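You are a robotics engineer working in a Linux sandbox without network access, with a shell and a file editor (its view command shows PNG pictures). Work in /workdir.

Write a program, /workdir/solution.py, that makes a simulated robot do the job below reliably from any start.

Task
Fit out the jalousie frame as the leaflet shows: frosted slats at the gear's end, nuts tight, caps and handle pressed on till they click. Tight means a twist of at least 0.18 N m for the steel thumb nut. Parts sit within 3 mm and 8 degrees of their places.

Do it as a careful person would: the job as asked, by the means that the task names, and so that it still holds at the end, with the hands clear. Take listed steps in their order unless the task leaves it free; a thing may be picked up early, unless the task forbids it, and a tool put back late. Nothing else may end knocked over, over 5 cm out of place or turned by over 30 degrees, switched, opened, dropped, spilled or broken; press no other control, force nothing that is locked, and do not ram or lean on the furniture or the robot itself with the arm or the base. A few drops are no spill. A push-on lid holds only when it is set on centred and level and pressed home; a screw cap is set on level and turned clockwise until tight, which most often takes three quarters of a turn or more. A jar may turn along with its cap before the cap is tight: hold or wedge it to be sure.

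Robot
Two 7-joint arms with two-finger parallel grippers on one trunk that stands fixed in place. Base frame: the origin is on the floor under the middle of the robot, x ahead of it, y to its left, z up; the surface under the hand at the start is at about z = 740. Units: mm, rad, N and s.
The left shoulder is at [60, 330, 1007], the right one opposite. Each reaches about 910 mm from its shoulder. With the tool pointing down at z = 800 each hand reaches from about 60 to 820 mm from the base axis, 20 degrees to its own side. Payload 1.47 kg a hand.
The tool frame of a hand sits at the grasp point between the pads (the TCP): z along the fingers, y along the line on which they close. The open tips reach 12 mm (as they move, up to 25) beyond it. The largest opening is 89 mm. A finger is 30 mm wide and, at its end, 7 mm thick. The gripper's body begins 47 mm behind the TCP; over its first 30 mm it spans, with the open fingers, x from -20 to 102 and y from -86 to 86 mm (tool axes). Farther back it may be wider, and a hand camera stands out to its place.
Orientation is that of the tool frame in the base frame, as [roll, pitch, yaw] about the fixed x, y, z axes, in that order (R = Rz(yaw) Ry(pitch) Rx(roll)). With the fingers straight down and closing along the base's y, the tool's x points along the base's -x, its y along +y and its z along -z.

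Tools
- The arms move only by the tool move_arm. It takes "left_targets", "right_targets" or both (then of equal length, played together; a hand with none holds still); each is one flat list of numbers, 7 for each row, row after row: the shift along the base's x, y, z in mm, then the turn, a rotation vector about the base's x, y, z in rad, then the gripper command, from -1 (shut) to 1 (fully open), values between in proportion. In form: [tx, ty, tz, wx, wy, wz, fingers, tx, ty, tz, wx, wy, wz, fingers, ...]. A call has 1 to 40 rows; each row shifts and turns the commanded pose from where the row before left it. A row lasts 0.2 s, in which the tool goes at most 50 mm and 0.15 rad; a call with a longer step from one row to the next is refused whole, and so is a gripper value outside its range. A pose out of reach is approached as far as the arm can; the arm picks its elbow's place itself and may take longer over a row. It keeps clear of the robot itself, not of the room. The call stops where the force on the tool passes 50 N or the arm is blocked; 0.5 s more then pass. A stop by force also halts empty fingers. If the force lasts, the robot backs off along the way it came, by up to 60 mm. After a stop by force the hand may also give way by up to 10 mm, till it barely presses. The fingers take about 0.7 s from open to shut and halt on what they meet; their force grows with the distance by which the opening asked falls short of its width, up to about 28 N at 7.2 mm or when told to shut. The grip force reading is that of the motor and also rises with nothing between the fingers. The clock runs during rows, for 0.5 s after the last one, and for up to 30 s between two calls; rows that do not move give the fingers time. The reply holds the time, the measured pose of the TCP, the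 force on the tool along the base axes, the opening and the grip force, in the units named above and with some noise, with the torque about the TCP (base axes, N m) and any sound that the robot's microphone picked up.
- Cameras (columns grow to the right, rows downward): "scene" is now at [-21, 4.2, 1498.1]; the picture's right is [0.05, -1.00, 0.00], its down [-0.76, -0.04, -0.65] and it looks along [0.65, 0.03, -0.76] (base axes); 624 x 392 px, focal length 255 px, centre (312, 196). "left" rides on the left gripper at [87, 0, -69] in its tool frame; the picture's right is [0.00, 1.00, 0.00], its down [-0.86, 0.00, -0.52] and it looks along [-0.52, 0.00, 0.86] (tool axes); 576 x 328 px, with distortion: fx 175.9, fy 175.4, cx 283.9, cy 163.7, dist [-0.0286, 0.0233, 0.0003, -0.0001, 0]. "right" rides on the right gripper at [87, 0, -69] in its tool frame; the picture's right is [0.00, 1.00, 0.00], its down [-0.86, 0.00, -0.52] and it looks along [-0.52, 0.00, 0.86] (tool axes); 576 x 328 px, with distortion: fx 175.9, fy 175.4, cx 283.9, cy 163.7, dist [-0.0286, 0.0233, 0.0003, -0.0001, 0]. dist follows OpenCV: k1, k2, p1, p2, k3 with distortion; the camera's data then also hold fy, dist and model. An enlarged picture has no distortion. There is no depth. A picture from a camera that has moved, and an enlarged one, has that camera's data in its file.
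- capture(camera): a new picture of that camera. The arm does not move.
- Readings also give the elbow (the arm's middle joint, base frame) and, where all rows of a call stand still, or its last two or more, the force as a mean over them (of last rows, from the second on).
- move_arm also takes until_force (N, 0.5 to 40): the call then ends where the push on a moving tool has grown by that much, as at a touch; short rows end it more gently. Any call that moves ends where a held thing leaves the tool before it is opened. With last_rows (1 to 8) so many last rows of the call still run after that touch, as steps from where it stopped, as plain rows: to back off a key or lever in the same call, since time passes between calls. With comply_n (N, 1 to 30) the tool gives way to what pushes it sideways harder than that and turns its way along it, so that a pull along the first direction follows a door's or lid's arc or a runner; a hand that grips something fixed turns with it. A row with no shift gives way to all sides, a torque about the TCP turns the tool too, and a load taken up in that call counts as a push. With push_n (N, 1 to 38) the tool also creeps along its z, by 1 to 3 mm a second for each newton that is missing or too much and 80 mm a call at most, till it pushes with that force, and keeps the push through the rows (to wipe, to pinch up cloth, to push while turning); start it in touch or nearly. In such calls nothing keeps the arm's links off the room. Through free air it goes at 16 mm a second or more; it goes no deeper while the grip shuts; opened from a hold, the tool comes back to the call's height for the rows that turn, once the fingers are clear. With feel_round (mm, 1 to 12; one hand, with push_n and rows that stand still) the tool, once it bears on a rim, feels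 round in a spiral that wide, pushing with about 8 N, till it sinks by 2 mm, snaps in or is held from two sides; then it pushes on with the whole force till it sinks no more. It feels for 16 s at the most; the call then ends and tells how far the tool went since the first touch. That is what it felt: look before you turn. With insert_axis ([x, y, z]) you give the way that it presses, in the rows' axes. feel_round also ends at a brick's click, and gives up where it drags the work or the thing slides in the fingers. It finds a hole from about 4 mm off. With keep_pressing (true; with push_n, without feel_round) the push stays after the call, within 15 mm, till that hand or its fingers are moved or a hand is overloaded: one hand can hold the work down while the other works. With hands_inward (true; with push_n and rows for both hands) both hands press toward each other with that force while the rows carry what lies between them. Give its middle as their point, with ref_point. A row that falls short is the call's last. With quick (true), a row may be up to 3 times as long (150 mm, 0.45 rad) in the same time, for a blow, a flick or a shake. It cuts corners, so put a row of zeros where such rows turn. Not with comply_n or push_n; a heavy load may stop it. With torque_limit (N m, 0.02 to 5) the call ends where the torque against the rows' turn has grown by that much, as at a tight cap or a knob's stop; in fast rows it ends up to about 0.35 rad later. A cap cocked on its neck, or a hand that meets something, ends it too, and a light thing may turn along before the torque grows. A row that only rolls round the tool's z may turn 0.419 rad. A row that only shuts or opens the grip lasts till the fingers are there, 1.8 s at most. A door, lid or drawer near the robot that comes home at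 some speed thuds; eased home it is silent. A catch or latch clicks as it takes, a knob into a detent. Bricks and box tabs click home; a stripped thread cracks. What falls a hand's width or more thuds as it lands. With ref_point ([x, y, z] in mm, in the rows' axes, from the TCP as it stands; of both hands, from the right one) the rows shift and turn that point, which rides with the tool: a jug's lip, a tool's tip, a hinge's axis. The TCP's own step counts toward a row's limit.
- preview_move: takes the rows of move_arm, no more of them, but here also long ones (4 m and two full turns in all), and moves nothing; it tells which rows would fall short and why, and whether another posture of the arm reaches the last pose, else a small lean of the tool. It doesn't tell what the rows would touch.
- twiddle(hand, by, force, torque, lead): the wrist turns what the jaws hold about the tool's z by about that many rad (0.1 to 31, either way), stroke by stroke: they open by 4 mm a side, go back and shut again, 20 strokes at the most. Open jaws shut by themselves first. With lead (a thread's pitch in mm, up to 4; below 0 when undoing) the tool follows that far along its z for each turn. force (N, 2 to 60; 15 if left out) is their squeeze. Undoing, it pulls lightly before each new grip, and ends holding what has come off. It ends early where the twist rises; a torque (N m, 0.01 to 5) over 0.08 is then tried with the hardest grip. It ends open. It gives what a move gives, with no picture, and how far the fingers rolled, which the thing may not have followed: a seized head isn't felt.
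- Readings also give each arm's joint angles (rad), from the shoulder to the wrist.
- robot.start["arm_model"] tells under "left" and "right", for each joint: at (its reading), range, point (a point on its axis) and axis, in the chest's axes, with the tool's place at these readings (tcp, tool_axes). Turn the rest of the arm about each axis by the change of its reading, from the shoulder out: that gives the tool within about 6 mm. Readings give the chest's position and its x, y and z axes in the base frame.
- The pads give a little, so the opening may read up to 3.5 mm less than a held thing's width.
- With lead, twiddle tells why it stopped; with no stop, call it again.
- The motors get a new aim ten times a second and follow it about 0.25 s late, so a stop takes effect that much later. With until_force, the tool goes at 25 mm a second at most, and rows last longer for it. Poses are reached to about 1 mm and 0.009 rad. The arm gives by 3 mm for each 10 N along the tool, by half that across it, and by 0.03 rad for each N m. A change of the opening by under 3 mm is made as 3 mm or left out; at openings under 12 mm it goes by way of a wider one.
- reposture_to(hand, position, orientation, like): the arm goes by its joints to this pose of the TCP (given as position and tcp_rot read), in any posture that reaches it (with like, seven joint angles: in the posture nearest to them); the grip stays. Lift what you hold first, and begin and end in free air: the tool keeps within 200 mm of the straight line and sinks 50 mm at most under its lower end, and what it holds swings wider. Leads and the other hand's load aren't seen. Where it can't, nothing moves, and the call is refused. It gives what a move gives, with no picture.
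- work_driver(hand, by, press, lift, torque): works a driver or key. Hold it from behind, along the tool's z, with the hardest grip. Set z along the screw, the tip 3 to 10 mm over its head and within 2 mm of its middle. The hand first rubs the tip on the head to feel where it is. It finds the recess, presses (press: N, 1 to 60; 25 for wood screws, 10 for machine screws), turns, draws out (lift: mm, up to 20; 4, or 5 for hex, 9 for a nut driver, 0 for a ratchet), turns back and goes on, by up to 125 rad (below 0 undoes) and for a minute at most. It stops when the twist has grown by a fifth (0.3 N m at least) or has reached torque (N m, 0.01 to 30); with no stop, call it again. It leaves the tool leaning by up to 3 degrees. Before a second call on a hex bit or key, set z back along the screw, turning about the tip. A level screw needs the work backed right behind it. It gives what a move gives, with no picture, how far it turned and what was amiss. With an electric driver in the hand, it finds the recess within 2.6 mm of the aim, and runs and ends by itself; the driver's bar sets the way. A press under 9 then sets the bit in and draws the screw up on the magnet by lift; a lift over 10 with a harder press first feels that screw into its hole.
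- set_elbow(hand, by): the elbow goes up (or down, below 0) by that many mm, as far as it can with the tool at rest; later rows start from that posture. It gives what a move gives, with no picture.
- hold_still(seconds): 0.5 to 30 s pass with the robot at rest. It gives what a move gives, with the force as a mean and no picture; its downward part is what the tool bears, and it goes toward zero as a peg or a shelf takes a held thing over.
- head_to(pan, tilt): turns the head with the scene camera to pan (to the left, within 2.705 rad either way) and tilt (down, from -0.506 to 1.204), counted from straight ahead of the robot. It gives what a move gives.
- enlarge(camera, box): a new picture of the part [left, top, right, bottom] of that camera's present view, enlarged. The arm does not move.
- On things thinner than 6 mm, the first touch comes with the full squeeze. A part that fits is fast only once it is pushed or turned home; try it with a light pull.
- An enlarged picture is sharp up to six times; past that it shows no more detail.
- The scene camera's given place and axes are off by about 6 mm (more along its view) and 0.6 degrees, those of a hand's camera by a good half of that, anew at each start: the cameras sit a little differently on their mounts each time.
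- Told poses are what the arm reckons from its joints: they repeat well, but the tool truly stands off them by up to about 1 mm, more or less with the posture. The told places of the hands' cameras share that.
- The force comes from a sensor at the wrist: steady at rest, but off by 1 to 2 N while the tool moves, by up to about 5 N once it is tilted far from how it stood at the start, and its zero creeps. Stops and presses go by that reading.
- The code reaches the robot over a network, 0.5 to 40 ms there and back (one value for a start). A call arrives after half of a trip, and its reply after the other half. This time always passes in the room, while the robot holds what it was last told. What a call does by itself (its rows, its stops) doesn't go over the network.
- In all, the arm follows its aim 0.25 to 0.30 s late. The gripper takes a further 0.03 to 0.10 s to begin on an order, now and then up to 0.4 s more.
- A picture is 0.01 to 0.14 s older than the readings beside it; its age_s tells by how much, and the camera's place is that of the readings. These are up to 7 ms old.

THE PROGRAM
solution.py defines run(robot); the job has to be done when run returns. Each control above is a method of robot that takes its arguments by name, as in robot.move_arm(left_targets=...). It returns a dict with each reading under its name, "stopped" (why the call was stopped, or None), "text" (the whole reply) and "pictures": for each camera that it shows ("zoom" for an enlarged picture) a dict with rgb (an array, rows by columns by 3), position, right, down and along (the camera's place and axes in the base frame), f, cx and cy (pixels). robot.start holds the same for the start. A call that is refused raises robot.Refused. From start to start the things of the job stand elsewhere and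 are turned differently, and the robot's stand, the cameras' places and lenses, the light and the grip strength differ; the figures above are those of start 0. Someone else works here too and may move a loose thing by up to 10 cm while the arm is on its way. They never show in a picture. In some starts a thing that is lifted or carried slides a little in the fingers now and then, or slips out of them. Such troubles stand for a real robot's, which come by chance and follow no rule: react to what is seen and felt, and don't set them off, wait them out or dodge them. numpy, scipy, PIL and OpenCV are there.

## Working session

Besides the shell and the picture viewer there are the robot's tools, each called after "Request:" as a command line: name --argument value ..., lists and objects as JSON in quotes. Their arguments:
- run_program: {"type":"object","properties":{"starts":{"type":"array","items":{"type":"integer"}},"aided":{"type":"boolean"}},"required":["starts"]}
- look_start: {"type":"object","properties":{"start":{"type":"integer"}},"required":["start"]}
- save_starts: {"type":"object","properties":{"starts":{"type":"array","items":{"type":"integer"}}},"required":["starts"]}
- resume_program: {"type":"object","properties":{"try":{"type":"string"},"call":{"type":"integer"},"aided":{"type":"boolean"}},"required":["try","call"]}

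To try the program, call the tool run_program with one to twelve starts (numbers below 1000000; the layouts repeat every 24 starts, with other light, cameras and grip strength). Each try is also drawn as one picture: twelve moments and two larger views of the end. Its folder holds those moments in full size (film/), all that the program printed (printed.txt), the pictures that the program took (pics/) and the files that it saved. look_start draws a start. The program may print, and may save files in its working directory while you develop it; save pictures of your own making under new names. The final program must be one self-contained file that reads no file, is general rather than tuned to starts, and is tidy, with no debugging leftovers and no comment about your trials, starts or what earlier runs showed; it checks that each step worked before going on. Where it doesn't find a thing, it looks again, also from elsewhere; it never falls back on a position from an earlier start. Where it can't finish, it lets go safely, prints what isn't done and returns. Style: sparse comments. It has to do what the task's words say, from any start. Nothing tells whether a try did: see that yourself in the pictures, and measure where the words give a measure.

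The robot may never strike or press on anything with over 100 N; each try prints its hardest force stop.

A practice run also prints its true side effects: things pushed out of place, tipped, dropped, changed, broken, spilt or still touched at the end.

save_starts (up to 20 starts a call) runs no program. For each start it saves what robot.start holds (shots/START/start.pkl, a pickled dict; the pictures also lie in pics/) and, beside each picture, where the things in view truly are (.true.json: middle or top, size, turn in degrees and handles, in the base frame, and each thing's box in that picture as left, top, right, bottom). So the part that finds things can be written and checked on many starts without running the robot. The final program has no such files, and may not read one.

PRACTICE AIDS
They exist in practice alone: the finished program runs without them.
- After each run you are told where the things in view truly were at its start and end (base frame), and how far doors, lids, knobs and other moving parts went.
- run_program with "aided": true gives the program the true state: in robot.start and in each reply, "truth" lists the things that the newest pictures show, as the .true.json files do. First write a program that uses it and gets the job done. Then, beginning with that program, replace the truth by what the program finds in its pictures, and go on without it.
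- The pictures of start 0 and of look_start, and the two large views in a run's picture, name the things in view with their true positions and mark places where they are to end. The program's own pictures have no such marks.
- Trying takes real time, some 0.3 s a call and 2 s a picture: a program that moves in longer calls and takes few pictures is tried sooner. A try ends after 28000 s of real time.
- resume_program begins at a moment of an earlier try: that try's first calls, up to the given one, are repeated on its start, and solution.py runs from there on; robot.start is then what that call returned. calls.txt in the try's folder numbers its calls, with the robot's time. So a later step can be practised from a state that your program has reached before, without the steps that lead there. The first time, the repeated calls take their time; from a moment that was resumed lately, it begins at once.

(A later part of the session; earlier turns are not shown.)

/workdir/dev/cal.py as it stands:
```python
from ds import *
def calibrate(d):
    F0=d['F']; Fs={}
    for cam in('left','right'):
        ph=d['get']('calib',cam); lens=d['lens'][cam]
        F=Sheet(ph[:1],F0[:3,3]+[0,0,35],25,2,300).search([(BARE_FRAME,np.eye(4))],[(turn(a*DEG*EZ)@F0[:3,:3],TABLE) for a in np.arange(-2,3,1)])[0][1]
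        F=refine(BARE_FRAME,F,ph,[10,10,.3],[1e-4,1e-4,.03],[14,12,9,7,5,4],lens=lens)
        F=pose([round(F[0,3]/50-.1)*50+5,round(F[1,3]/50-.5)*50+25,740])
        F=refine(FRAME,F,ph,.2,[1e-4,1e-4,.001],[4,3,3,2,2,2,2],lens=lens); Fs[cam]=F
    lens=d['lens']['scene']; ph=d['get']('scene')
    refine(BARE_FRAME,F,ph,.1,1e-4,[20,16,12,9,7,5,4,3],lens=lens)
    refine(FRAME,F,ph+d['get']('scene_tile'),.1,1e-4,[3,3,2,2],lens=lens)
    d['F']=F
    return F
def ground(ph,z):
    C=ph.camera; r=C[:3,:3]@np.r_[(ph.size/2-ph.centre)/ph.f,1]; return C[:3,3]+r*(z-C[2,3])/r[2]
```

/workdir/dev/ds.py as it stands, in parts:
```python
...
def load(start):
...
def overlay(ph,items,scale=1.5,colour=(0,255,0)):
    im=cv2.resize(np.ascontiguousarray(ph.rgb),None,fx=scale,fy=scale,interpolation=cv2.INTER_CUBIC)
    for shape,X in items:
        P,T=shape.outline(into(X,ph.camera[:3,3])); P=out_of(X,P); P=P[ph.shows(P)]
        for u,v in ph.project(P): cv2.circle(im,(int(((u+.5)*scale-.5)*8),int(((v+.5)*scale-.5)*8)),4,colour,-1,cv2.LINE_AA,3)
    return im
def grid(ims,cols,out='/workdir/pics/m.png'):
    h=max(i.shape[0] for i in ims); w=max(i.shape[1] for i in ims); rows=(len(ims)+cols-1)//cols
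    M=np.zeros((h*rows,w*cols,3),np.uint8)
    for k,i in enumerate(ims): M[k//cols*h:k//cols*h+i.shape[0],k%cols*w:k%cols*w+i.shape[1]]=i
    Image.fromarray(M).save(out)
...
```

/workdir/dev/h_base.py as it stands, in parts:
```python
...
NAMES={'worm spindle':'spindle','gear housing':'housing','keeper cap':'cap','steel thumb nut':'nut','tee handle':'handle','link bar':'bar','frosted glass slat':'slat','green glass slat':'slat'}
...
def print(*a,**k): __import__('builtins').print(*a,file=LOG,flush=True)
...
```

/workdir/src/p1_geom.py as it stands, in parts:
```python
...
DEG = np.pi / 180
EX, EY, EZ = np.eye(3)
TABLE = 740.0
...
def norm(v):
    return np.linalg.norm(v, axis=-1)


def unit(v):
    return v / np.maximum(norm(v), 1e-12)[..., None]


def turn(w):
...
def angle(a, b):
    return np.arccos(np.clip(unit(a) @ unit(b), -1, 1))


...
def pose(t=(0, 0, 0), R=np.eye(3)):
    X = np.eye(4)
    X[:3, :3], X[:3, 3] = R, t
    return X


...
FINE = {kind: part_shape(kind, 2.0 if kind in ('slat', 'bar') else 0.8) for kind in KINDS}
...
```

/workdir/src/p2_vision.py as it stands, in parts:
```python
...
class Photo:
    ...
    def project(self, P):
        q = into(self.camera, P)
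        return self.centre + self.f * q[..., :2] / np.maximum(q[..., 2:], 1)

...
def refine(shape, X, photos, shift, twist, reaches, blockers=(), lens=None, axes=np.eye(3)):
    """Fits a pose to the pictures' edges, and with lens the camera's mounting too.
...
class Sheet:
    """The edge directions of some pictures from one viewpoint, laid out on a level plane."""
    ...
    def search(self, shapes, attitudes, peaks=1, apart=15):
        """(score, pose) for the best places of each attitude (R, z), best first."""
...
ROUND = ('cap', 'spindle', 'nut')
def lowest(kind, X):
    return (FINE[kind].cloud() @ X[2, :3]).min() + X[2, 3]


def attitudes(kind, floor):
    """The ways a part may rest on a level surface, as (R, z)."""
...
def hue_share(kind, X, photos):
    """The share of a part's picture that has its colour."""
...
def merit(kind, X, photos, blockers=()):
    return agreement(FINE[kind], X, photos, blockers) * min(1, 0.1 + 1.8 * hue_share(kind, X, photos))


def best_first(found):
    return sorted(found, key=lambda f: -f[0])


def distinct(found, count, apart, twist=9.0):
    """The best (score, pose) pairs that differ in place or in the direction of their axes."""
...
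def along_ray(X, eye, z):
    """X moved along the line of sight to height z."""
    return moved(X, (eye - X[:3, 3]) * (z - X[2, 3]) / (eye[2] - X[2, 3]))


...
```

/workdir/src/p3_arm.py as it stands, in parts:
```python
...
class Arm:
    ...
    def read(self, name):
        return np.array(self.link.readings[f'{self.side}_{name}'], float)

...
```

View /workdir/pics/m.png

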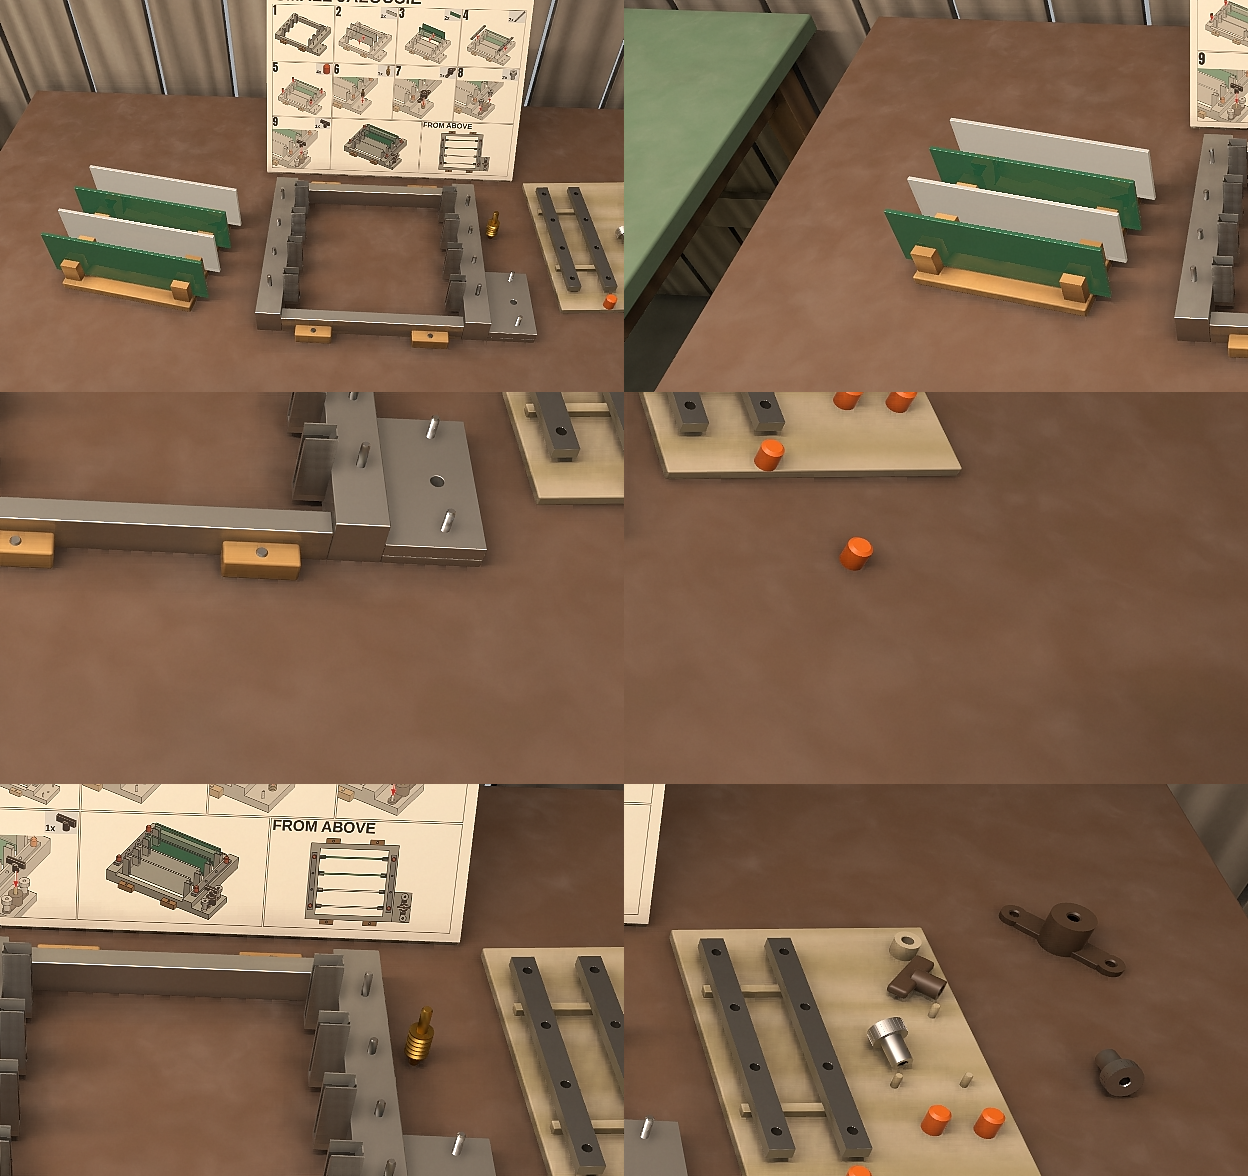

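```bash
cd /workdir/runs; for s in 5 17 0; do echo "## $s"; grep -E "=====|plan|touch|press|check|down" 017_start$s/log.txt | cut -c1-210 | head -48; done
```

```text
## 5
[  66.7] ===== bar 0 -145 cpu 4
[  73.8] plan bar right final cost 3.5 leans 0/0 w 18 slack 18/11 [ 0.   0.  21.1] [0. 0. 1.] [655.45 -69.85 806.68] [ 0.  0. -1.]
[  94.8] down 0 [-0.01 -0.31  0.  ] [ 0.4   0.19 22.85] [ 0.  -0.1  0. ] 18.0
[  96.2] down 1 [-0.01 -0.31  0.  ] [ 1.1   0.39 22.65] [-0.1  0.2  0.2] 18.0
    < move_arm {'push_n': 8, 'feel_round': 3, 'insert_axis': [8.96430872838382e-06, 5.418090346701137e-06, -0.9999999999451428]} | t: 104.1 / the right tool went since the first touch: [6.3, -0.6, -22.1] / stop
[ 104.1] down 2 [-0.01 -0.31  0.  ] [ 7.34 -0.04  0.55] [0.1 0.1 0.7] 18.0
[ 108.9] check 0.54 [ 0.01 -0.03 -0.55] [ 0.03 -0.05 -0.2 ]
[ 108.9] ===== cap 90 -145 cpu 7
[ 117.3] plan cap right final cost 3.7 leans 10/10 w 15 slack 18/11 [ 7.    0.   21.08] [0. 0. 4.] [740.16 -79.07 821.62] [ 0.09  0.15 -0.98]
[ 149.7] down 0 [-0.04 -0.02 -0.  ] [0.2  0.04 1.13] [0.3 0.4 0.2] 14.8
[ 154.5] check 0.82 [ 0.12 -0.06  0.78] [ 0.    0.05 -0.  ]
[ 161.6] touch [0.01 0.12 1.83] [0.4 0.4 0.3] [ 0.25  0.07 -0.97]
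[ 163.8] press 15 [0.71 0.72 1.33] [-6.2 -2.7 15.4] 0
[ 165.9] press 22 [1.21 0.62 0.83] [-10.3  -3.9  22. ] 0
[ 168.1] press 30 [1.51 0.82 0.63] [-14.   -5.5  30.7] 0
[ 170.3] press 38 [2.51 1.12 0.53] [-17.7  -7.1  38.2] 0
[ 173.7] check 0.0 [0. 0. 0.] [0. 0. 0.]
[ 173.7] ===== cap -90 -145 cpu 17
[ 182.1] plan cap right final cost 2.5 leans 0/0 w 15 slack 18/11 [ 0.    0.   19.08] [0. 0. 1.] [565.45 -69.76 818.16] [ 0.  0. -1.]
[ 207.9] down 0 [-0.17  0.03 -0.  ] [-0.13  0.34  1.45] [-0.3  0.1 -0.1] 15.1
[ 212.8] check 0.81 [-0.07  0.02  0.98] [-0.01 -0.06 -0.  ]
[ 221.6] touch [0.45 0.16 1.37] [-0.1  0.6 -0.2] [ 0.  0. -1.]
[ 223.8] press 15 [0.85 0.16 0.97] [-5.8 -3.4 15.2] 0
[ 226.0] press 22 [1.15 0.56 0.67] [-9.  -4.6 21.8] 0
[ 228.1] press 30 [ 0.85  0.56 -0.23] [-12.8  -6.9  29.3] 1
[ 231.5] check 0.82 [-0.01  0.08  0.23] [ 0.02 -0.01  0.  ]
[ 231.5] ===== spindle -85.0 -200.0 cpu 22
[ 238.5] plan spindle right stage cost 13.3 leans 30/30 w 18 slack 18/11 [-11.    0.   21.1] [ 0.  0. -2.] [ 495.52 -483.84  772.67] [ 0.25  0.43 -0.87]
[ 266.0] set down [ 0.3   0.09 -0.8 ]
[ 278.6] plan spindle right stage cost 10.0 leans 0/0 w 18 slack 18/11 [-0.   0.  19.1] [ 0.  0. -2.] [ 495.04 -482.69  768.  ] [-0.  0. -1.]
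[ 306.1] set down [ 0.25 -0.17  0.25]
[ 317.7] plan spindle right final cost 7.9 leans 63/25 w 8 slack 18/11 [-11.     0.    20.87] [ 0.  0. 16.] [ 586.67 -115.38  806.34] [-0.37 -0.21 -0.91]
[ 349.5] down 0 [-0.05 -0.2  -0.  ] [-0.05 -0.24 -0.03] [-0.5 -0.1  0.3] 7.6
[ 354.3] check 0.77 [-0.01  0.08 -0.55] [-0.17  0.08 -0.  ]
[ 354.3] ===== housing -85.0 -200.0 cpu 40
[ 362.6] plan housing right final cost 1.4 leans 0/0 w 34 slack 18/11 [ 0.    0.   16.52] [0. 0. 6.] [ 570.39 -124.76  796.09] [ 0.  0. -1.]
[ 390.6] down 0 [-0.15 -0.33 -0.  ] [ 0.54  0.56 -0.17] [-0.8  0.  -0.6] 34.4
[ 395.4] check 0.69 [ 0.28 -0.12 -0.76] [ 0.03 -0.04 -0.57]
[ 395.4] ===== handle -85.0 -200.0 cpu 45
[ 402.4] plan handle right stage cost 10.1 leans 9/8 w 48 slack 18/11 [-7.    0.   20.52] [0.  0.  8.5] [ 495.04 -497.26  769.11] [-0.   -0.14 -0.99]
[ 429.1] set down [ 0.01 -0.51  0.78]
[ 440.6] plan handle right stage cost 8.9 leans 5/3 w 48 slack 18/11 [ 0.    0.   20.52] [0.  0.  8.5] [ 495.04 -492.11  768.31] [-0.   -0.05 -1.  ]
[ 463.5] set down [0.14 0.5  0.2 ]
[ 475.0] plan handle right stage cost 11.0 leans 4/5 w 32 slack 18/11 [ 0.    0.   20.65] [0. 0. 0.] [ 493.24 -485.41  768.68] [ 0.09  0.03 -1.  ]
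[ 498.7] set down [ 0.12  0.25 -1.23]
[ 509.4] plan handle right stage cost 11.0 leans 4/5 w 32 slack 18/11 [ 0.    0.   20.65] [0. 0. 0.] [ 496.84 -485.41  768.68] [-0.09  0.03 -1.  ]
[ 532.3] set down [-0.02  0.16 -0.67]
## 17
[  63.3] ===== bar 0 -145 cpu 4
[  70.7] plan bar right final cost 3.8 leans 0/0 w 18 slack 18/11 [ 0.   0.  21.1] [0. 0. 1.] [656.06  30.17 806.7 ] [ 0. -0. -1.]
[  92.4] down 0 [-0.49 -0.42  0.  ] [ 1.01  0.77 22.4 ] [ 0.1 -0.3  0.6] 18.0
[  94.0] down 1 [-0.49 -0.42  0.  ] [ 1.36  1.07 22.4 ] [-0.6 -0.5  1.1] 18.0
[ 111.1] down 2 [-0.49 -0.42  0.  ] [ 0.39  3.27 20.  ] [-0.5  0.9  7. ] 18.0
[ 112.7] down 3 [-0.49 -0.42  0.  ] [ 0.14  2.57 20.2 ] [-0.3 -0.2  0.4] 18.0
[ 129.8] down 4 [-0.49 -0.42  0.  ] [-0.04  3.69 18.2 ] [-1.4 -0.4  6.4] 18.0
[ 135.3] down 0 [-0.46 -0.15  0.  ] [-0.76  0.09 19.87] [ 0.4 -0.8  2.1] 18.0
[ 137.2] down 1 [-0.46 -0.15  0.  ] [-0.31 -0.01 19.87] [0.5 0.1 0.7] 18.0
    < move_arm {'push_n': 8, 'feel_round': 3, 'insert_axis': [1.6369475774592228e-05, -6.539226082196392e-06, -0.9999999998446393]} | t: 146.6 / the right tool went since the first touch: [-5.3, 0.5, -20.2] / s
[ 146.6] down 2 [-0.46 -0.15  0.  ] [-5.96  0.53 -0.23] [ 0.7 -0.5  0. ] 18.0
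[ 151.2] check 0.33 [-0.   0.1  6.2] [-0.1   0.05  0.54]
[ 151.2] ===== cap 90 -145 cpu 7
[ 161.4] plan cap right final cost 5.3 leans 15/15 w 15 slack 18/11 [ 7.    0.   21.08] [0. 0. 4.] [739.97  19.71 820.65] [ 0.13  0.22 -0.97]
[ 195.8] down 0 [-0.64 -0.37 -0.  ] [0.26 0.16 1.55] [ 0.  -0.3  0.2] 15.1
[ 200.4] check 0.76 [-0.1   0.04  0.8 ] [-0.05 -0.05 -0.  ]
[ 206.6] touch [-0.25  0.46  3.03] [ 0.5 -0.4  0.3] [ 0.37  0.21 -0.91]
[ 208.7] press 15 [1.15 0.76 2.63] [-5.8 -3.5 14.6] 0
[ 210.9] press 22 [1.35 1.36 1.83] [-9.5 -5.8 22.6] 0
[ 213.0] press 30 [2.25 1.66 1.63] [-12.2  -6.7  29.9] 0
[ 215.1] press 38 [2.75 1.86 1.53] [-16.7  -9.2  38.2] 0
[ 218.4] check 0.0 [0. 0. 0.] [0. 0. 0.]
[ 218.4] ===== cap -90 -145 cpu 20
[ 226.4] plan cap right final cost 8.5 leans 59/30 w 15 slack 18/11 [-11.     0.    21.08] [0. 0. 4.] [566.09   9.98 814.86] [-0.    0.5  -0.87]
[ 253.0] down 0 [-0.25  0.79  0.  ] [0.05 0.14 1.76] [ 0.1 -0.3  0.7] 14.8
[ 257.6] check 0.77 [0.07 0.01 2.03] [ 0.12 -0.05  0.  ]
[ 265.1] touch [0.04 0.46 2.14] [ 0.3 -0.1  0.4] [ 0.  0. -1.]
[ 267.2] press 15 [0.54 1.06 0.64] [-6.6 -4.5 18.7] 1
[ 270.5] check 0.81 [0.01 0.08 0.54] [-0.28  0.07  0.  ]
[ 270.5] ===== spindle -85.0 -200.0 cpu 24
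[ 280.1] plan spindle right final cost 1.6 leans 0/0 w 18 slack 18/11 [ 0.   0.  19.1] [ 0.  0. -2.] [571.14 -24.95 793.2 ] [ 0. -0. -1.]
[ 308.2] down 0 [-0.66  0.32  0.  ] [0.67 0.28 0.12] [0.3 0.2 0.2] 17.6
[ 312.9] check 0.77 [ 0.13  0.27 -0.57] [-0.24 -0.35  0.01]
[ 312.9] ===== housing -85.0 -200.0 cpu 27
[ 320.5] plan housing right final cost 3.1 leans 35/35 w 34 slack 18/11 [ 0.    0.   16.52] [0. 0. 6.] [562.94 -29.7  793.13] [ 0.5   0.29 -0.82]
[ 347.8] down 0 [-0.68  0.43 -0.  ] [ 0.21 -0.26 18.48] [-0.7 -0.6  0.2] 33.7
[ 349.5] down 1 [-0.68  0.43 -0.  ] [-0.16 -0.66 12.48] [0.3 0.2 0.1] 7.9
[ 366.7] down 2 [-0.68  0.43 -0.  ] [-0.54 -1.66 10.32] [0.9 0.9 6.3] 7.6
[ 368.6] down 3 [-0.68  0.43 -0.  ] [-0.05 -0.75  9.98] [ 0.2 -0.5  0. ] 7.6
[ 385.7] down 4 [-0.68  0.43 -0.  ] [-0.61 -1.33  8.19] [ 1.1 -2.   7.8] 7.6
[ 397.9] down 0 [-0.33  0.32 -0.  ] [ 0.25 -0.22 -2.15] [ 0.2 -0.5 -0.5] 7.6
[ 402.7] check 0.69 [ 0.1   0.42 -1.29] [ 0.29 -0.08 -0.02]
[ 402.7] ===== handle -85.0 -200.0 cpu 32
[ 409.3] plan handle right stage cost 15.0 leans 67/45 w 48 slack 7/11 [-11.     0.    20.52] [0.  0.  8.5] [ 555.95 -396.14  771.23] [-0.61  0.35 -0.71]
[ 440.9] set down [ 0.46 -0.69  1.09]
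[ 453.1] plan handle right final cost 1.7 leans 0/0 w 48 slack 18/11 [ 0.    0.   19.02] [0.  0.  8.5] [571.14 -24.95 832.62] [ 0. -0. -1.]
[ 475.9] down 0 [-0.61 -0.29 -0.  ] [0.51 0.31 2.16] [-0.1  0.   0.4] 48.1
[ 480.5] check 0.66 [0.03 0.15 1.63] [-0.1  -0.12  0.1 ]
## 0
[  65.8] ===== bar 0 -145 cpu 4
[  72.9] plan bar right final cost 3.5 leans 0/0 w 18 slack 18/11 [ 0.   0.  21.1] [0. 0. 1.] [654.4  -69.87 806.62] [-0.  0. -1.]
[  98.0] down 0 [-0.45 -0.12  0.  ] [ 0.59 -0.19  0.63] [-0.1 -0.3  0.3] 18.0
[ 103.7] check 0.62 [-0.01 -0.08  0.07] [ 0.08 -0.01 -0.09]
[ 103.7] ===== cap 90 -145 cpu 7
[ 113.5] plan cap right final cost 3.6 leans 10/10 w 15 slack 18/11 [ 7.    0.   21.08] [0. 0. 4.] [739.11 -79.09 821.56] [ 0.09  0.15 -0.98]
[ 124.8] ===== cap -90 -145 cpu 16
[ 132.8] ===== spindle -85.0 -200.0 cpu 17
[ 140.6] plan spindle right final cost 1.4 leans 0/0 w 18 slack 18/11 [ 0.   0.  19.1] [ 0.  0. -2.] [ 569.35 -124.8   793.12] [-0.  0. -1.]
[ 166.3] down 0 [-0.15  0.13  0.  ] [ 0.51 -0.36  1.13] [ 1.2 -0.2  0.3] 17.6
[ 171.2] check 0.72 [-0.11 -0.51  0.56] [ 0.07 -0.15  0.  ]
[ 171.2] ===== housing -85.0 -200.0 cpu 20
[ 178.2] plan housing right final cost 1.9 leans 12/20 w 34 slack 18/11 [ 0.   -0.   16.52] [0. 0. 6.] [ 565.35 -128.79  795.04] [ 0.24  0.24 -0.94]
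[ 207.2] down 0 [ 0.    0.52 -0.  ] [ 0.66 -0.27  0.03] [0.2 0.1 0.1] 34.4
[ 212.0] check 0.62 [ 0.28  0.11 -0.05] [ 0.27  0.05 -0.06]
[ 212.0] ===== handle -85.0 -200.0 cpu 25
```

```bash
cd /workdir/runs; for s in 5 17 0 4; do echo "## $s"; head -12 017_start$s/log.txt | cut -c1-210; done; ls 017_start5/pics | head -40; grep -h -A7 "===== bar" 016*/log.txt | cut -c1-200
```

```text
## 5
[  66.7] frames [657.46  74.38 739.87] [655.59  75.15 740.08] [-1.94 -3.16 -7.37 -0.    0.    0.  ] [-2.82 -0.88 -5.64  0.   -0.    0.  ] [-2.41  0.18  0.8  -0.01 -0.01 -0.  ] [862.79  76.45 740.08]
[  66.7] ===== bar 0 -145 cpu 4
[  73.8] examine bar 0.71 [ 703.39 -232.59  760.29] 1.208503721127796
[  73.8] plan bar right final cost 3.5 leans 0/0 w 18 slack 18/11 [ 0.   0.  21.1] [0. 0. 1.] [655.45 -69.85 806.68] [ 0.  0. -1.]
[  79.3] hover 0.69 [-0.18 -0.18  0.01] [-0.    0.01 -0.02]
[  85.1] grip 18.0 18 [-0.01 -0.23  0.51] [-0.1  0.7  0. ]
[  91.8] held 0.6 [-0.18 -0.02  1.63] -1.0 18.0
[  94.8] down 0 [-0.01 -0.31  0.  ] [ 0.4   0.19 22.85] [ 0.  -0.1  0. ] 18.0
[  96.2] down 1 [-0.01 -0.31  0.  ] [ 1.1   0.39 22.65] [-0.1  0.2  0.2] 18.0
    < move_arm {'push_n': 8, 'feel_round': 3, 'insert_axis': [8.96430872838382e-06, 5.418090346701137e-06, -0.9999999999451428]} | t: 104.1 / the right tool went since the first touch: [6.3, -0.6, -22.1] / stop
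[ 104.1] down 2 [-0.01 -0.31  0.  ] [ 7.34 -0.04  0.55] [0.1 0.1 0.7] 18.0
[ 108.9] check 0.54 [ 0.01 -0.03 -0.55] [ 0.03 -0.05 -0.2 ]
## 17
[  63.3] frames [655.29 173.64 739.82] [655.86 175.17 740.1 ] [-2.4   0.5  -6.06  0.    0.    0.  ] [-0.89 -1.74  0.34 -0.    0.01 -0.  ] [ 0.8   0.69  1.54 -0.   -0.   -0.01] [847.   213.57 739.9 ]
[  63.3] ===== bar 0 -145 cpu 4
[  70.7] examine bar 0.7 [ 696.38 -105.03  760.39] 2.3298048390863153
[  70.7] plan bar right final cost 3.8 leans 0/0 w 18 slack 18/11 [ 0.   0.  21.1] [0. 0. 1.] [656.06  30.17 806.7 ] [ 0. -0. -1.]
[  77.2] hover 0.63 [ 0.45 -0.11  0.01] [-0.   -0.09  0.03]
[  83.4] grip 18.0 18 [0.21 0.44 1.  ] [-0.4  0.   0.8]
[  89.5] held 0.54 [ 0.03 -0.17 -0.69] 1.0 18.0
[  92.4] down 0 [-0.49 -0.42  0.  ] [ 1.01  0.77 22.4 ] [ 0.1 -0.3  0.6] 18.0
[  94.0] down 1 [-0.49 -0.42  0.  ] [ 1.36  1.07 22.4 ] [-0.6 -0.5  1.1] 18.0
[ 111.1] down 2 [-0.49 -0.42  0.  ] [ 0.39  3.27 20.  ] [-0.5  0.9  7. ] 18.0
[ 112.7] down 3 [-0.49 -0.42  0.  ] [ 0.14  2.57 20.2 ] [-0.3 -0.2  0.4] 18.0
[ 129.8] down 4 [-0.49 -0.42  0.  ] [-0.04  3.69 18.2 ] [-1.4 -0.4  6.4] 18.0
## 0
[  65.8] frames [653.57  74.12 739.82] [654.53  75.13 740.02] [ 0.99 -4.58 -5.57 -0.    0.    0.  ] [ 2.08  1.13 -2.03  0.   -0.   -0.  ] [ 0.7  -1.19 -4.39  0.   -0.   -0.01] [832.36  85.83 739.99]
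[  65.8] ===== bar 0 -145 cpu 4
[  72.9] examine bar 0.83 [ 624.67 -186.98  761.12] 2.5018892500626353
[  72.9] plan bar right final cost 3.5 leans 0/0 w 18 slack 18/11 [ 0.   0.  21.1] [0. 0. 1.] [654.4  -69.87 806.62] [-0.  0. -1.]
[  78.9] hover 0.8 [ 0.41 -0.28 -0.  ] [ 0.01 -0.06 -0.04]
[  84.7] grip 18.0 18 [-0.26  0.47  0.28] [0.3 0.  0.3]
[  93.0] held 0.66 [-0.02  0.18  0.23] -0.3 18.0
[  98.0] down 0 [-0.45 -0.12  0.  ] [ 0.59 -0.19  0.63] [-0.1 -0.3  0.3] 18.0
[ 103.7] check 0.62 [-0.01 -0.08  0.07] [ 0.08 -0.01 -0.09]
[ 103.7] ===== cap 90 -145 cpu 7
[ 113.5] examine cap 0.86 [ 487.01 -452.85  749.19] 0.35849347511826235
[ 113.5] plan cap right final cost 3.6 leans 10/10 w 15 slack 18/11 [ 7.    0.   21.08] [0. 0. 4.] [739.11 -79.09 821.56] [ 0.09  0.15 -0.98]
## 4
[  64.9] frames [655.29 -24.06 740.03] [654.8  -25.34 739.96] [-0.49 -2.3   4.19 -0.    0.    0.  ] [-1.38  3.6  -3.86 -0.    0.   -0.  ] [ 1.52 -2.34 -0.73  0.    0.   -0.01] [852.48 -91.45 740.  ]
[  64.9] ===== bar 0 -145 cpu 4
[  71.6] examine bar 0.82 [ 684.81 -321.34  760.33] 1.3651850997558281
[  71.6] plan bar right final cost 3.5 leans 0/0 w 18 slack 18/11 [ 0.   0.  21.1] [0. 0. 1.] [ 654.76 -170.34  806.56] [-0. -0. -1.]
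[  77.4] hover 0.78 [-0.33 -0.24  0.02] [-0.    0.01 -0.06]
[  83.2] grip 17.9 18 [ 0.02 -0.02 -0.05] [0.5 0.  0.3]
[  89.6] held 0.59 [ 0.09 -0.35  1.8 ] 1.1 17.9
[  94.6] down 0 [-0.09 -0.32  0.  ] [1.05 0.23 1.7 ] [-1.9 -0.3  1.7] 17.9
[  99.2] check 0.54 [ 0.01  0.1  -0.05] [-0.1  -0.07  0.36]
[  99.2] ===== cap 90 -145 cpu 7
[ 108.8] examine cap 0.79 [ 426.52 -376.57  749.57] 0.38135356212025184
[ 108.8] plan cap right final cost 3.0 leans 10/10 w 15 slack 18/11 [ 0.    0.   21.08] [0. 0. 1.] [ 744.76 -174.02  819.72] [ 0.    0.17 -0.98]
000_left.json
000_left.png
000_right.json
000_right.png
000_scene.json
000_scene.png
005_zoom.json
005_zoom.png
009_zoom.json
009_zoom.png
012_zoom.json
012_zoom.png
016_zoom.json
016_zoom.png
020_zoom.json
020_zoom.png
024_zoom.json
024_zoom.png
029_zoom.json
029_zoom.png
033_zoom.json
033_zoom.png
037_zoom.json
037_zoom.png
041_zoom.json
041_zoom.png
045_zoom.json
045_zoom.png
048_zoom.json
048_zoom.png
052_zoom.json
052_zoom.png
056_zoom.json
056_zoom.png
069_zoom.json
069_zoom.png
080_zoom.json
080_zoom.png
085_zoom.json
085_zoom.png
[ 214.1] ===== bar 0 -145 cpu 9
[ 225.5] examine bar 0.85 [ 624.76 -187.27  760.77] 0.9136991344829124
[ 225.5] plan bar right final cost 0.3 lean 0 picklean 0 w 18 open 36 [-0.   0.  22.1] [654.43 -69.78 784.42] [ 0. -0.  1.]
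[ 232.1] hover 0.79 [ 0.   -0.02  0.02] [ 0.   -0.01 -0.05]
[ 237.9] grip 18.0 18 [-0.36 -0.11  0.21] [ 0.1 -0.3  0. ]
[ 247.0] held 0.62 [ 0.13 -0.03 -0.28] -0.1 18.0
[ 252.1] down 0 [ 0.18 -0.26  0.  ] [ 0.5   0.02 -0.01] [-0.5 -0.2  1.2] 18.0
[ 257.7] check 0.62 [ 0.01  0.03 -0.12] [-0.03  0.01  0.01]
[ 257.7] ===== bar 0 145 cpu 11
[ 267.1] examine bar 0.85 [ 628.62 -239.05  760.77] 0.8770118382391029
[ 267.1] plan bar right stage cost 0.3 lean 0 picklean 0 w 18 open 36 [ 0.   0.  22.1] [380.   60.  744.5] [0. 0. 1.]
[ 273.5] hover 0.8 [0.11 0.04 0.01] [ 0.   -0.02 -0.06]
[ 279.3] grip 18.0 18 [-0.12  0.11 -0.18] [-0.3 -0.3  0.4]
[ 288.8] held 0.75 [-0.05 -0.09  0.37] -0.2 18.0
[ 292.9] set down [0.43 0.19 0.85]
[ 308.1] examine bar 0.88 [379.19  59.73 745.32] 2.1010787673459963
--
[ 270.2] ===== bar 0 -145 cpu 22
[ 279.6] examine bar 0.46 [ 746.5  -253.83  744.36] 4.801914909009721
[ 279.6] TROUBLE there is no way to grip the bar
[ 279.6] ===== bar 0 145 cpu 24
[ 286.1] examine bar 0.8 [ 734.83 -319.    760.73] 2.16911744190449
[ 286.1] plan bar right stage cost 0.3 lean 0 picklean 0 w 18 open 36 [ 0.   0.  22.1] [380.   60.  744.5] [0. 0. 1.]
[ 291.1] hover 0.77 [-0.02 -0.14  0.01] [-0.   -0.05 -0.03]
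[ 297.0] grip 18.0 18 [ 0.01  0.15 -0.15] [ 0.   0.4 -0.2]
[ 304.7] held 0.73 [ 0.11 -0.06  0.39] 0.3 18.0
[ 308.8] set down [0.2  0.33 0.83]
[ 325.1] examine bar 0.86 [381.03  58.76 744.16] 6.852979709672866
--
[ 258.1] ===== bar 0 -145 cpu 18
[ 266.8] examine bar 0.81 [ 684.66 -321.45  760.48] 1.4727215736887502
[ 266.8] plan bar right final cost 0.4 lean 0 picklean 0 w 18 open 36 [ 0.   0.  22.1] [ 654.6  -170.28  784.4 ] [-0.  0.  1.]
[ 272.0] hover 0.79 [-0.27 -0.21  0.02] [-0.    0.01 -0.08]
[ 277.6] grip 17.9 18 [ 0.11  0.06 -0.7 ] [ 0.1  0.4 -0.1]
[ 284.9] held 0.66 [-0.05 -0.14  0.38] 0.4 17.9
[ 290.4] down 0 [ 0.14 -0.21  0.  ] [0.45 0.16 0.58] [ 0.3  0.4 -0.1] 17.9
[ 295.1] check 0.54 [ 0.01  0.08 -0.26] [-0.08 -0.03  0.22]
[ 295.1] ===== bar 0 145 cpu 20
[ 302.4] examine bar 0.76 [ 684.58 -369.52  760.33] 1.2963678069404874
[ 302.4] plan bar right stage cost 0.3 lean 0 picklean 0 w 18 open 36 [ 0.   0.  22.1] [380.  180.  744.5] [0. 0. 1.]
[ 307.3] hover 0.79 [-0.18  0.16  0.02] [-0.    0.01 -0.06]
[ 313.1] grip 17.9 18 [ 0.09 -0.13  0.55] [0.1 0.9 0.4]
[ 322.6] held 0.79 [0.07 0.16 0.5 ] 0.1 17.9
[ 326.8] set down [-0.08  0.98  0.35]
[ 342.7] examine bar 0.92 [380.2  182.37 744.53] 0.3149170202147289
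--
[ 258.6] ===== bar 0 -145 cpu 14
[ 267.7] examine bar 0.84 [ 696.62 -232.86  760.37] 0.45360375912826856
[ 267.7] plan bar right final cost 0.3 lean 0 picklean 0 w 18 open 36 [ 0.   0.  22.1] [655.46 -69.86 784.62] [-0. -0.  1.]
[ 273.1] hover 0.83 [ 0.07 -0.18 -0.  ] [ 0.   -0.03 -0.  ]
[ 279.1] grip 18.0 18 [-0.18 -0.07  0.13] [ 0.2  0.1 -0.7]
[ 287.8] held 0.69 [-0.19  0.03  1.19] 0.5 18.0
[ 292.9] down 0 [-0.04 -0.16 -0.  ] [0.57 0.21 0.84] [-0.5  0.4 -0.3] 18.0
[ 297.7] check 0.52 [ 0.01  0.12 -0.74] [-0.13 -0.    0.15]
[ 297.7] ===== bar 0 145 cpu 16
[ 305.2] examine bar 0.84 [ 697.47 -284.76  760.54] 0.7926687278188402
[ 305.2] plan bar right stage cost 0.3 lean 0 picklean 0 w 18 open 36 [ 0.   0.  22.1] [380.   60.  744.5] [0. 0. 1.]
[ 310.9] hover 0.8 [ 0.13 -0.13 -0.01] [ 0.   -0.04 -0.02]
[ 316.9] grip 18.0 18 [-0.59 -0.4  -0.23] [0.1 0.6 0.2]
[ 325.5] held 0.8 [-0.07  0.05  0.68] 0.2 18.0
[ 329.4] set down [0.56 0.27 0.61]
[ 345.6] examine bar 0.82 [382.75  58.83 744.29] 6.7819389812897635
```

```bash
cd /workdir/dev; cat t_close.py; python3 - <<'E'
import json
d=json.load(open('truth3.json'))
for t in d['T']: print(t)
E
```

```text
from cal import *
def pinpoint(kind,photos,near):
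    shape=FINE[kind]; big=kind in('bar','slat')
    found=[]
    for ph in photos:
        sh=Sheet([ph],near,22,1.2 if big else 0.7,125 if big else 65)
        found+=distinct(sh.search([(shape,np.eye(4))],attitudes(kind,TABLE+(16 if big else 4))),4,6,0.3)
    out=[]
    for _,X in found:
        X=refine(shape,X,photos,[4,4,6],0.2,(5,4,3,2,1.5,1))
        out.append((agreement(shape,X,photos),X))
    sc,X=max(out,key=lambda f:f[0])
    X=refine(shape,X,photos,3,0.15,(1.5,1,1,.7,.7))
    return agreement(shape,X,photos),X
if __name__=='__main__':
  ims=[]
  for s in map(int,sys.argv[2:]):
    d=load(s); F=calibrate(d)
    for tag in dict.fromkeys(x['tag'] for x in d['data'] if x['tag'][0]=='close'):
        k=NAMES[tag[1]]
        if k not in sys.argv[1].split(','): continue
        T=[x for x in d['truth'] if tuple(x['centre'])==tag[2]][0]; t=time.time()
        ph=d['get'](tag); sc,X=pinpoint(k,ph,np.array(tag[2])+[3,-4,0])
        print(s,k,'%.2f'%sc,'hue %.2f'%hue_share(k,X,ph),X[:3,3]-tag[2],'tilt %.1f / %d'%(angle(X[:3,2],EZ)/DEG,T['tilt']),round(time.time()-t,1))
        for p in ph:
            im=overlay(p,[(FINE[k],X)],1.0); u,v=p.project(X[:3,3]).astype(int); u=np.clip(u,150,426); ims.append(im[:,u-150:u+150] if k not in('bar','housing') else im)
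  grid(ims[:36],6 if ims[0].shape[1]<400 else 3)
{'name': 'frosted glass slat', 'centre': [631.0, 320.0, 789.0], 'size': [240.0, 5.0, 75.0], 'yaw': -100.0, 'tilt': 0, 'foot_top_z': [752.0, 827.0]}
{'name': 'frosted glass slat', 'centre': [729.0, 303.0, 789.0], 'size': [240.0, 5.0, 75.0], 'yaw': -100.0, 'tilt': 0, 'foot_top_z': [752.0, 827.0]}
{'name': 'green glass slat', 'centre': [582.0, 329.0, 789.0], 'size': [240.0, 5.0, 75.0], 'yaw': -100.0, 'tilt': 0, 'foot_top_z': [752.0, 827.0]}
{'name': 'green glass slat', 'centre': [680.0, 311.0, 789.0], 'size': [240.0, 5.0, 75.0], 'yaw': -100.0, 'tilt': 0, 'foot_top_z': [752.0, 827.0]}
{'name': 'link bar', 'centre': [705.0, -308.0, 760.0], 'size': [18.0, 212.0, 9.0], 'yaw': -86.0, 'tilt': 0, 'foot_top_z': [756.0, 765.0]}
{'name': 'link bar', 'centre': [709.0, -360.0, 760.0], 'size': [18.0, 212.0, 9.0], 'yaw': -86.0, 'tilt': 0, 'foot_top_z': [756.0, 765.0]}
{'name': 'worm spindle', 'centre': [715.0, -210.0, 768.0], 'size': [18.0, 18.0, 56.0], 'yaw': -96.0, 'tilt': 0, 'foot_top_z': [740.0, 796.0]}
{'name': 'gear housing', 'centre': [850.0, -586.0, 753.0], 'size': [35.0, 102.0, 27.0], 'yaw': 136.0, 'tilt': 0, 'foot_top_z': [740.0, 767.0]}
{'name': 'keeper cap', 'centre': [638.0, -430.0, 758.0], 'size': [16.0, 16.0, 18.0], 'yaw': 138.0, 'tilt': 0, 'foot_top_z': [749.0, 767.0]}
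{'name': 'keeper cap', 'centre': [581.0, -363.0, 758.0], 'size': [16.0, 16.0, 18.0], 'yaw': 108.0, 'tilt': 0, 'foot_top_z': [749.0, 767.0]}
{'name': 'keeper cap', 'centre': [638.0, -466.0, 758.0], 'size': [16.0, 16.0, 18.0], 'yaw': -86.0, 'tilt': 0, 'foot_top_z': [749.0, 767.0]}
{'name': 'keeper cap', 'centre': [509.0, -405.0, 749.0], 'size': [16.0, 16.0, 18.0], 'yaw': -142.0, 'tilt': 0, 'foot_top_z': [740.0, 758.0]}
{'name': 'steel thumb nut', 'centre': [707.0, -416.0, 760.0], 'size': [26.0, 26.0, 32.0], 'yaw': -164.0, 'tilt': 76, 'foot_top_z': [744.0, 777.0]}
{'name': 'steel thumb nut', 'centre': [700.0, -575.0, 751.0], 'size': [26.0, 26.0, 32.0], 'yaw': -1.0, 'tilt': 76, 'foot_top_z': [735.0, 768.0]}
{'name': 'tee handle', 'centre': [779.0, -454.0, 757.0], 'size': [48.0, 17.0, 32.0], 'yaw': 140.0, 'tilt': 93, 'foot_top_z': [748.0, 766.0]}
{'name': 'jalousie leaflet', 'centre': [944.0, -50.0, 873.0], 'size': [420.0, 193.0, 265.0], 'yaw': -90.0, 'tilt': 0, 'foot_top_z': [740.0, 1005.0]}
{'name': 'slat holder', 'centre': [656.0, 316.0, 761.0], 'size': [200.0, 200.0, 42.0], 'yaw': -100.0, 'tilt': 0, 'foot_top_z': [740.0, 782.0]}
{'name': 'fittings board', 'centre': [710.0, -385.0, 751.0], 'size': [200.0, 270.0, 22.0], 'yaw': -86.0, 'tilt': 0, 'foot_top_z': [740.0, 762.0]}
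```

```bash
cd /workdir/dev; cat >> cal.py <<'E'
def loadc(s):
    d=load(s); c=f'/workdir/dev/cal{s}.pkl'
    if not os.path.exists(c):
        calibrate(d); pickle.dump((d['F'],d['lens']),open(c,'wb'))
    d['F'],lens=pickle.load(open(c,'rb'))
    for k in lens: d['lens'][k][:]=lens[k]
    return d
def true_pose(t):
    k=NAMES.get(t['name']); c=np.array(t['centre'],float); R=turn((t['yaw']+90)*DEG*EZ)
    return pose(c+[0,0,.5*(k in('slat','bar','housing'))],R@turn(t['tilt']*DEG*EX))
E
python3 - <<'E'
import re
p='/workdir/src/p2_vision.py'; s=open(p).read()
i=s.index('def pinpoint'); j=s.index('# Arms') if '# Arms' in s else len(s)
s=s[:i]+'''def rivals(kind, X):
    """X and the poses that are easily mistaken for it."""
    if kind == 'slat':
        return [X @ pose([x, y, 0]) for x in (0, -4, 4) for y in (0, -6, 6, -12, 12)]
    if kind == 'bar':
        return [X @ pose([x, 0, 0]) for x in (0, -4, 4, -8, 8, -12, 12)]
    if kind not in ROUND:
        return [X]
    level = unit(np.cross(X[:3, 2], EZ) + 1e-6 * EX)
    swapped = pose(X[:3, 3], turn(np.pi * np.cross(level, X[:3, 2])) @ X[:3, :3])
    return [Y @ pose([0, 0, z]) for Y in (X, swapped) for z in ((0, -3, 3, -7, 7) if abs(X[2, 2]) < 0.8 else (0,))]


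def pinpoint(kind, photos, near, floors, blockers=()):
    """(merit, pose) of the part near the pose it is believed to have, from close pictures."""
    shape, long = FINE[kind], kind in ('bar', 'slat')
    tried = [near]
    for photo in photos:
        sheet = Sheet([photo], near[:3, 3], 26, 1.2 if long else 0.7, 170 if long else 65)
        for _, X in distinct(sheet.search([(shape, np.eye(4))], attitudes(kind, floors[0])), 4, 6, 0.3):
            tried += [along_ray(X, sheet.eye, X[2, 3] + floor - floors[0]) for floor in floors]

    def best(poses, shift, twist, reaches):
        fits = [refine(shape, X, photos, shift, twist, reaches, blockers) for X in poses]
        return best_first([(merit(kind, X, photos, blockers), X) for X in fits if lowest(kind, X) > TABLE - 3]
                          + [(0, near)])[0]

    twist = [0.03, 0.03, 0.1] if kind == 'slat' else 0.2
    X = best(tried, [4, 4, 0.5], twist, (4, 3, 2, 1.5, 1))[1]
    return best(rivals(kind, X), [3, 3, 1.5], twist, (2.5, 2, 1.5, 1, 0.7, 0.7))
'''+s[j:]
open(p,'w').write(s)
E
cat > t_close.py <<'E'
from cal import *
rng=np.random.default_rng(int(os.environ.get('SEED',0)))
ims=[]
for s in map(int,sys.argv[2:]):
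    d=loadc(s)
    for tag in dict.fromkeys(x['tag'] for x in d['data'] if x['tag'][0]=='close'):
        k=NAMES[tag[1]]
        if k not in sys.argv[1].split(',') and sys.argv[1]!='all': continue
        T=[x for x in d['truth'] if tuple(x['centre'])==tag[2]][0]; t=time.time(); G=true_pose(T)
        near=pose(G[:3,3]+np.r_[rng.uniform(-9,9,2),0],turn(EZ*rng.uniform(-1,1)*(.04 if k=='bar' else 3))@G[:3,:3])
        ph=d['get'](tag); sc,X=pinpoint(k,ph,near,(TABLE,TABLE+(16 if k=='bar' else 9)))
        e=X[:3,3]-G[:3,3]; ax=angle(X[:3,2],G[:3,2])/DEG; yaw=0 if k in ROUND else min(angle(X[:3,0],G[:3,0]),angle(X[:3,0],-G[:3,0]))/DEG
        bad=norm(e)>2.2 or ax>6 or yaw>4
        print(s,k,'%.2f'%sc,'hue %.2f'%hue_share(k,X,ph),e,'axis %.1f yaw %.1f tilt %.0f/%d'%(ax,yaw,angle(X[:3,2],EZ)/DEG,T['tilt']),round(time.time()-t,1),'BAD' if bad else '',flush=True)
        if bad:
          for p in ph:
            im=overlay(p,[(FINE[k],X)],1.0); u,v=p.project(X[:3,3]).astype(int); u=np.clip(u,150,426); ims.append(im[:,u-150:u+150] if k not in('bar','housing') else im)
if ims: grid(ims[:24],6 if max(i.shape[1] for i in ims)<400 else 3,os.environ.get('OUT','/workdir/pics/m.png'))
E
export OMP_NUM_THREADS=1; time python3 t_close.py all 0 1 2 3 4 5 6 7 8 9 10 11 > /tmp/close.txt; grep BAD /tmp/close.txt; sort -k3 -n /tmp/close.txt | head -20
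```

```text
0 housing 0.63 hue 0.94 [-0.16  0.21  0.31] axis 15.5 yaw 5.1 tilt 8/8 1.1 BAD
0 nut 0.67 hue 1.00 [ 0.09 -0.3  -0.2 ] axis 113.7 yaw 0.0 tilt 77/77 1.5 BAD
0 handle 0.71 hue 0.97 [ 0.03 -0.02 -0.06] axis 82.0 yaw 89.9 tilt 112/112 1.2 BAD
1 nut 0.56 hue 1.00 [-0.75  1.08  0.99] axis 152.2 yaw 0.0 tilt 76/76 1.5 BAD
1 handle 0.66 hue 1.00 [-0.03 -0.27 -1.23] axis 81.9 yaw 89.6 tilt 111/112 1.3 BAD
2 nut 0.54 hue 1.00 [ 0.27 -0.01 -0.04] axis 152.3 yaw 0.0 tilt 76/76 1.5 BAD
2 nut 0.64 hue 1.00 [-0.19 -0.05  0.16] axis 152.2 yaw 0.0 tilt 76/76 1.5 BAD
2 handle 0.56 hue 0.98 [ 0.42 -0.48 -0.43] axis 81.4 yaw 86.7 tilt 112/112 1.2 BAD
3 nut 0.65 hue 1.00 [-0.02  0.55  0.78] axis 152.4 yaw 0.0 tilt 76/76 1.7 BAD
3 nut 0.59 hue 1.00 [0.11 0.87 0.9 ] axis 152.5 yaw 0.0 tilt 76/76 1.6 BAD
3 handle 0.59 hue 0.95 [ 0.02  0.39 -0.02] axis 89.7 yaw 89.8 tilt 92/93 1.3 BAD
4 spindle 0.58 hue 0.66 [-0.07 -0.33  0.12] axis 86.3 yaw 0.0 tilt 81/81 1.8 BAD
4 nut 0.63 hue 1.00 [0.16 0.2  1.06] axis 152.4 yaw 0.0 tilt 76/76 1.6 BAD
4 handle 0.55 hue 0.99 [-0.72 -0.8  -1.88] axis 81.3 yaw 89.3 tilt 114/112 1.4 BAD
5 spindle 0.55 hue 0.72 [-0.11  0.63  0.27] axis 89.1 yaw 0.0 tilt 91/90 1.7 BAD
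5 nut 0.69 hue 1.00 [0.47 0.49 0.1 ] axis 152.2 yaw 0.0 tilt 76/76 1.6 BAD
5 nut 0.65 hue 1.00 [0.2  0.3  0.27] axis 152.1 yaw 0.0 tilt 76/76 1.5 BAD
5 handle 0.76 hue 0.99 [-0.58  0.48 -0.45] axis 90.2 yaw 89.8 tilt 91/92 1.3 BAD
6 spindle 0.61 hue 0.63 [-1.29  0.17 -0.22] axis 90.2 yaw 0.0 tilt 90/90 1.8 BAD
6 nut 0.57 hue 1.00 [-0.51 -0.55 -0.3 ] axis 159.7 yaw 0.0 tilt 80/80 1.6 BAD
6 nut 0.42 hue 1.00 [-1.04  0.61  2.17] axis 157.0 yaw 0.0 tilt 81/76 1.6 BAD
6 handle 0.54 hue 0.99 [-0.29 -0.43 -1.37] axis 81.2 yaw 89.9 tilt 115/112 1.3 BAD
7 spindle 0.56 hue 0.75 [0.26 0.18 0.23] axis 79.6 yaw 0.0 tilt 81/81 1.9 BAD
7 nut 0.57 hue 1.00 [ 0.28 -0.32  1.1 ] axis 151.9 yaw 0.0 tilt 76/76 1.6 BAD
7 handle 0.54 hue 1.00 [-0.27 -0.17 -1.16] axis 81.8 yaw 87.8 tilt 113/112 1.3 BAD
8 nut 0.65 hue 1.00 [-0.4  -0.1   0.43] axis 91.6 yaw 0.0 tilt 77/77 1.7 BAD
8 handle 0.72 hue 0.99 [-0.21 -0.59 -0.86] axis 82.4 yaw 89.7 tilt 112/112 1.3 BAD
9 nut 0.58 hue 1.00 [0.28 0.48 0.34] axis 151.8 yaw 0.0 tilt 76/76 1.8 BAD
9 handle 0.65 hue 0.98 [-0.1  -0.51 -0.26] axis 81.9 yaw 89.9 tilt 112/112 1.4 BAD
10 nut 0.60 hue 1.00 [-0.12 -0.55  0.11] axis 151.8 yaw 0.0 tilt 76/76 1.7 BAD
10 handle 0.72 hue 1.00 [-0.67 -0.47  0.26] axis 0.3 yaw 89.7 tilt 0/0 1.4 BAD
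11 handle 0.65 hue 0.96 [-0.83  0.08 -0.09] axis 80.9 yaw 89.8 tilt 116/115 1.3 BAD
6 nut 0.42 hue 1.00 [-1.04  0.61  2.17] axis 157.0 yaw 0.0 tilt 81/76 1.6 BAD
2 nut 0.54 hue 1.00 [ 0.27 -0.01 -0.04] axis 152.3 yaw 0.0 tilt 76/76 1.5 BAD
6 handle 0.54 hue 0.99 [-0.29 -0.43 -1.37] axis 81.2 yaw 89.9 tilt 115/112 1.3 BAD
7 handle 0.54 hue 1.00 [-0.27 -0.17 -1.16] axis 81.8 yaw 87.8 tilt 113/112 1.3 BAD
4 handle 0.55 hue 0.99 [-0.72 -0.8  -1.88] axis 81.3 yaw 89.3 tilt 114/112 1.4 BAD
5 spindle 0.55 hue 0.72 [-0.11  0.63  0.27] axis 89.1 yaw 0.0 tilt 91/90 1.7 BAD
6 housing 0.55 hue 0.96 [-0.64 -0.72 -0.3 ] axis 0.3 yaw 0.5 tilt 0/0 0.8 
1 nut 0.56 hue 1.00 [-0.75  1.08  0.99] axis 152.2 yaw 0.0 tilt 76/76 1.5 BAD
2 handle 0.56 hue 0.98 [ 0.42 -0.48 -0.43] axis 81.4 yaw 86.7 tilt 112/112 1.2 BAD
7 housing 0.56 hue 0.98 [ 0.67 -0.44  0.41] axis 0.4 yaw 0.3 tilt 0/0 1.0 
7 spindle 0.56 hue 0.75 [0.26 0.18 0.23] axis 79.6 yaw 0.0 tilt 81/81 1.9 BAD
6 nut 0.57 hue 1.00 [-0.51 -0.55 -0.3 ] axis 159.7 yaw 0.0 tilt 80/80 1.6 BAD
7 nut 0.57 hue 1.00 [ 0.28 -0.32  1.1 ] axis 151.9 yaw 0.0 tilt 76/76 1.6 BAD
2 housing 0.58 hue 0.98 [-0.17 -0.06 -0.34] axis 0.4 yaw 0.3 tilt 0/0 1.1 
4 housing 0.58 hue 0.97 [-0.62 -0.03  0.5 ] axis 0.1 yaw 0.4 tilt 0/0 0.8 
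4 spindle 0.58 hue 0.66 [-0.07 -0.33  0.12] axis 86.3 yaw 0.0 tilt 81/81 1.8 BAD
9 nut 0.58 hue 1.00 [0.28 0.48 0.34] axis 151.8 yaw 0.0 tilt 76/76 1.8 BAD
3 handle 0.59 hue 0.95 [ 0.02  0.39 -0.02] axis 89.7 yaw 89.8 tilt 92/93 1.3 BAD
3 nut 0.59 hue 1.00 [0.11 0.87 0.9 ] axis 152.5 yaw 0.0 tilt 76/76 1.6 BAD
1 housing 0.60 hue 0.98 [-0.48 -0.07 -0.53] axis 0.3 yaw 0.5 tilt 0/0 0.6 
real	2m47.802s
user	2m44.307s
sys	0m1.859s
```

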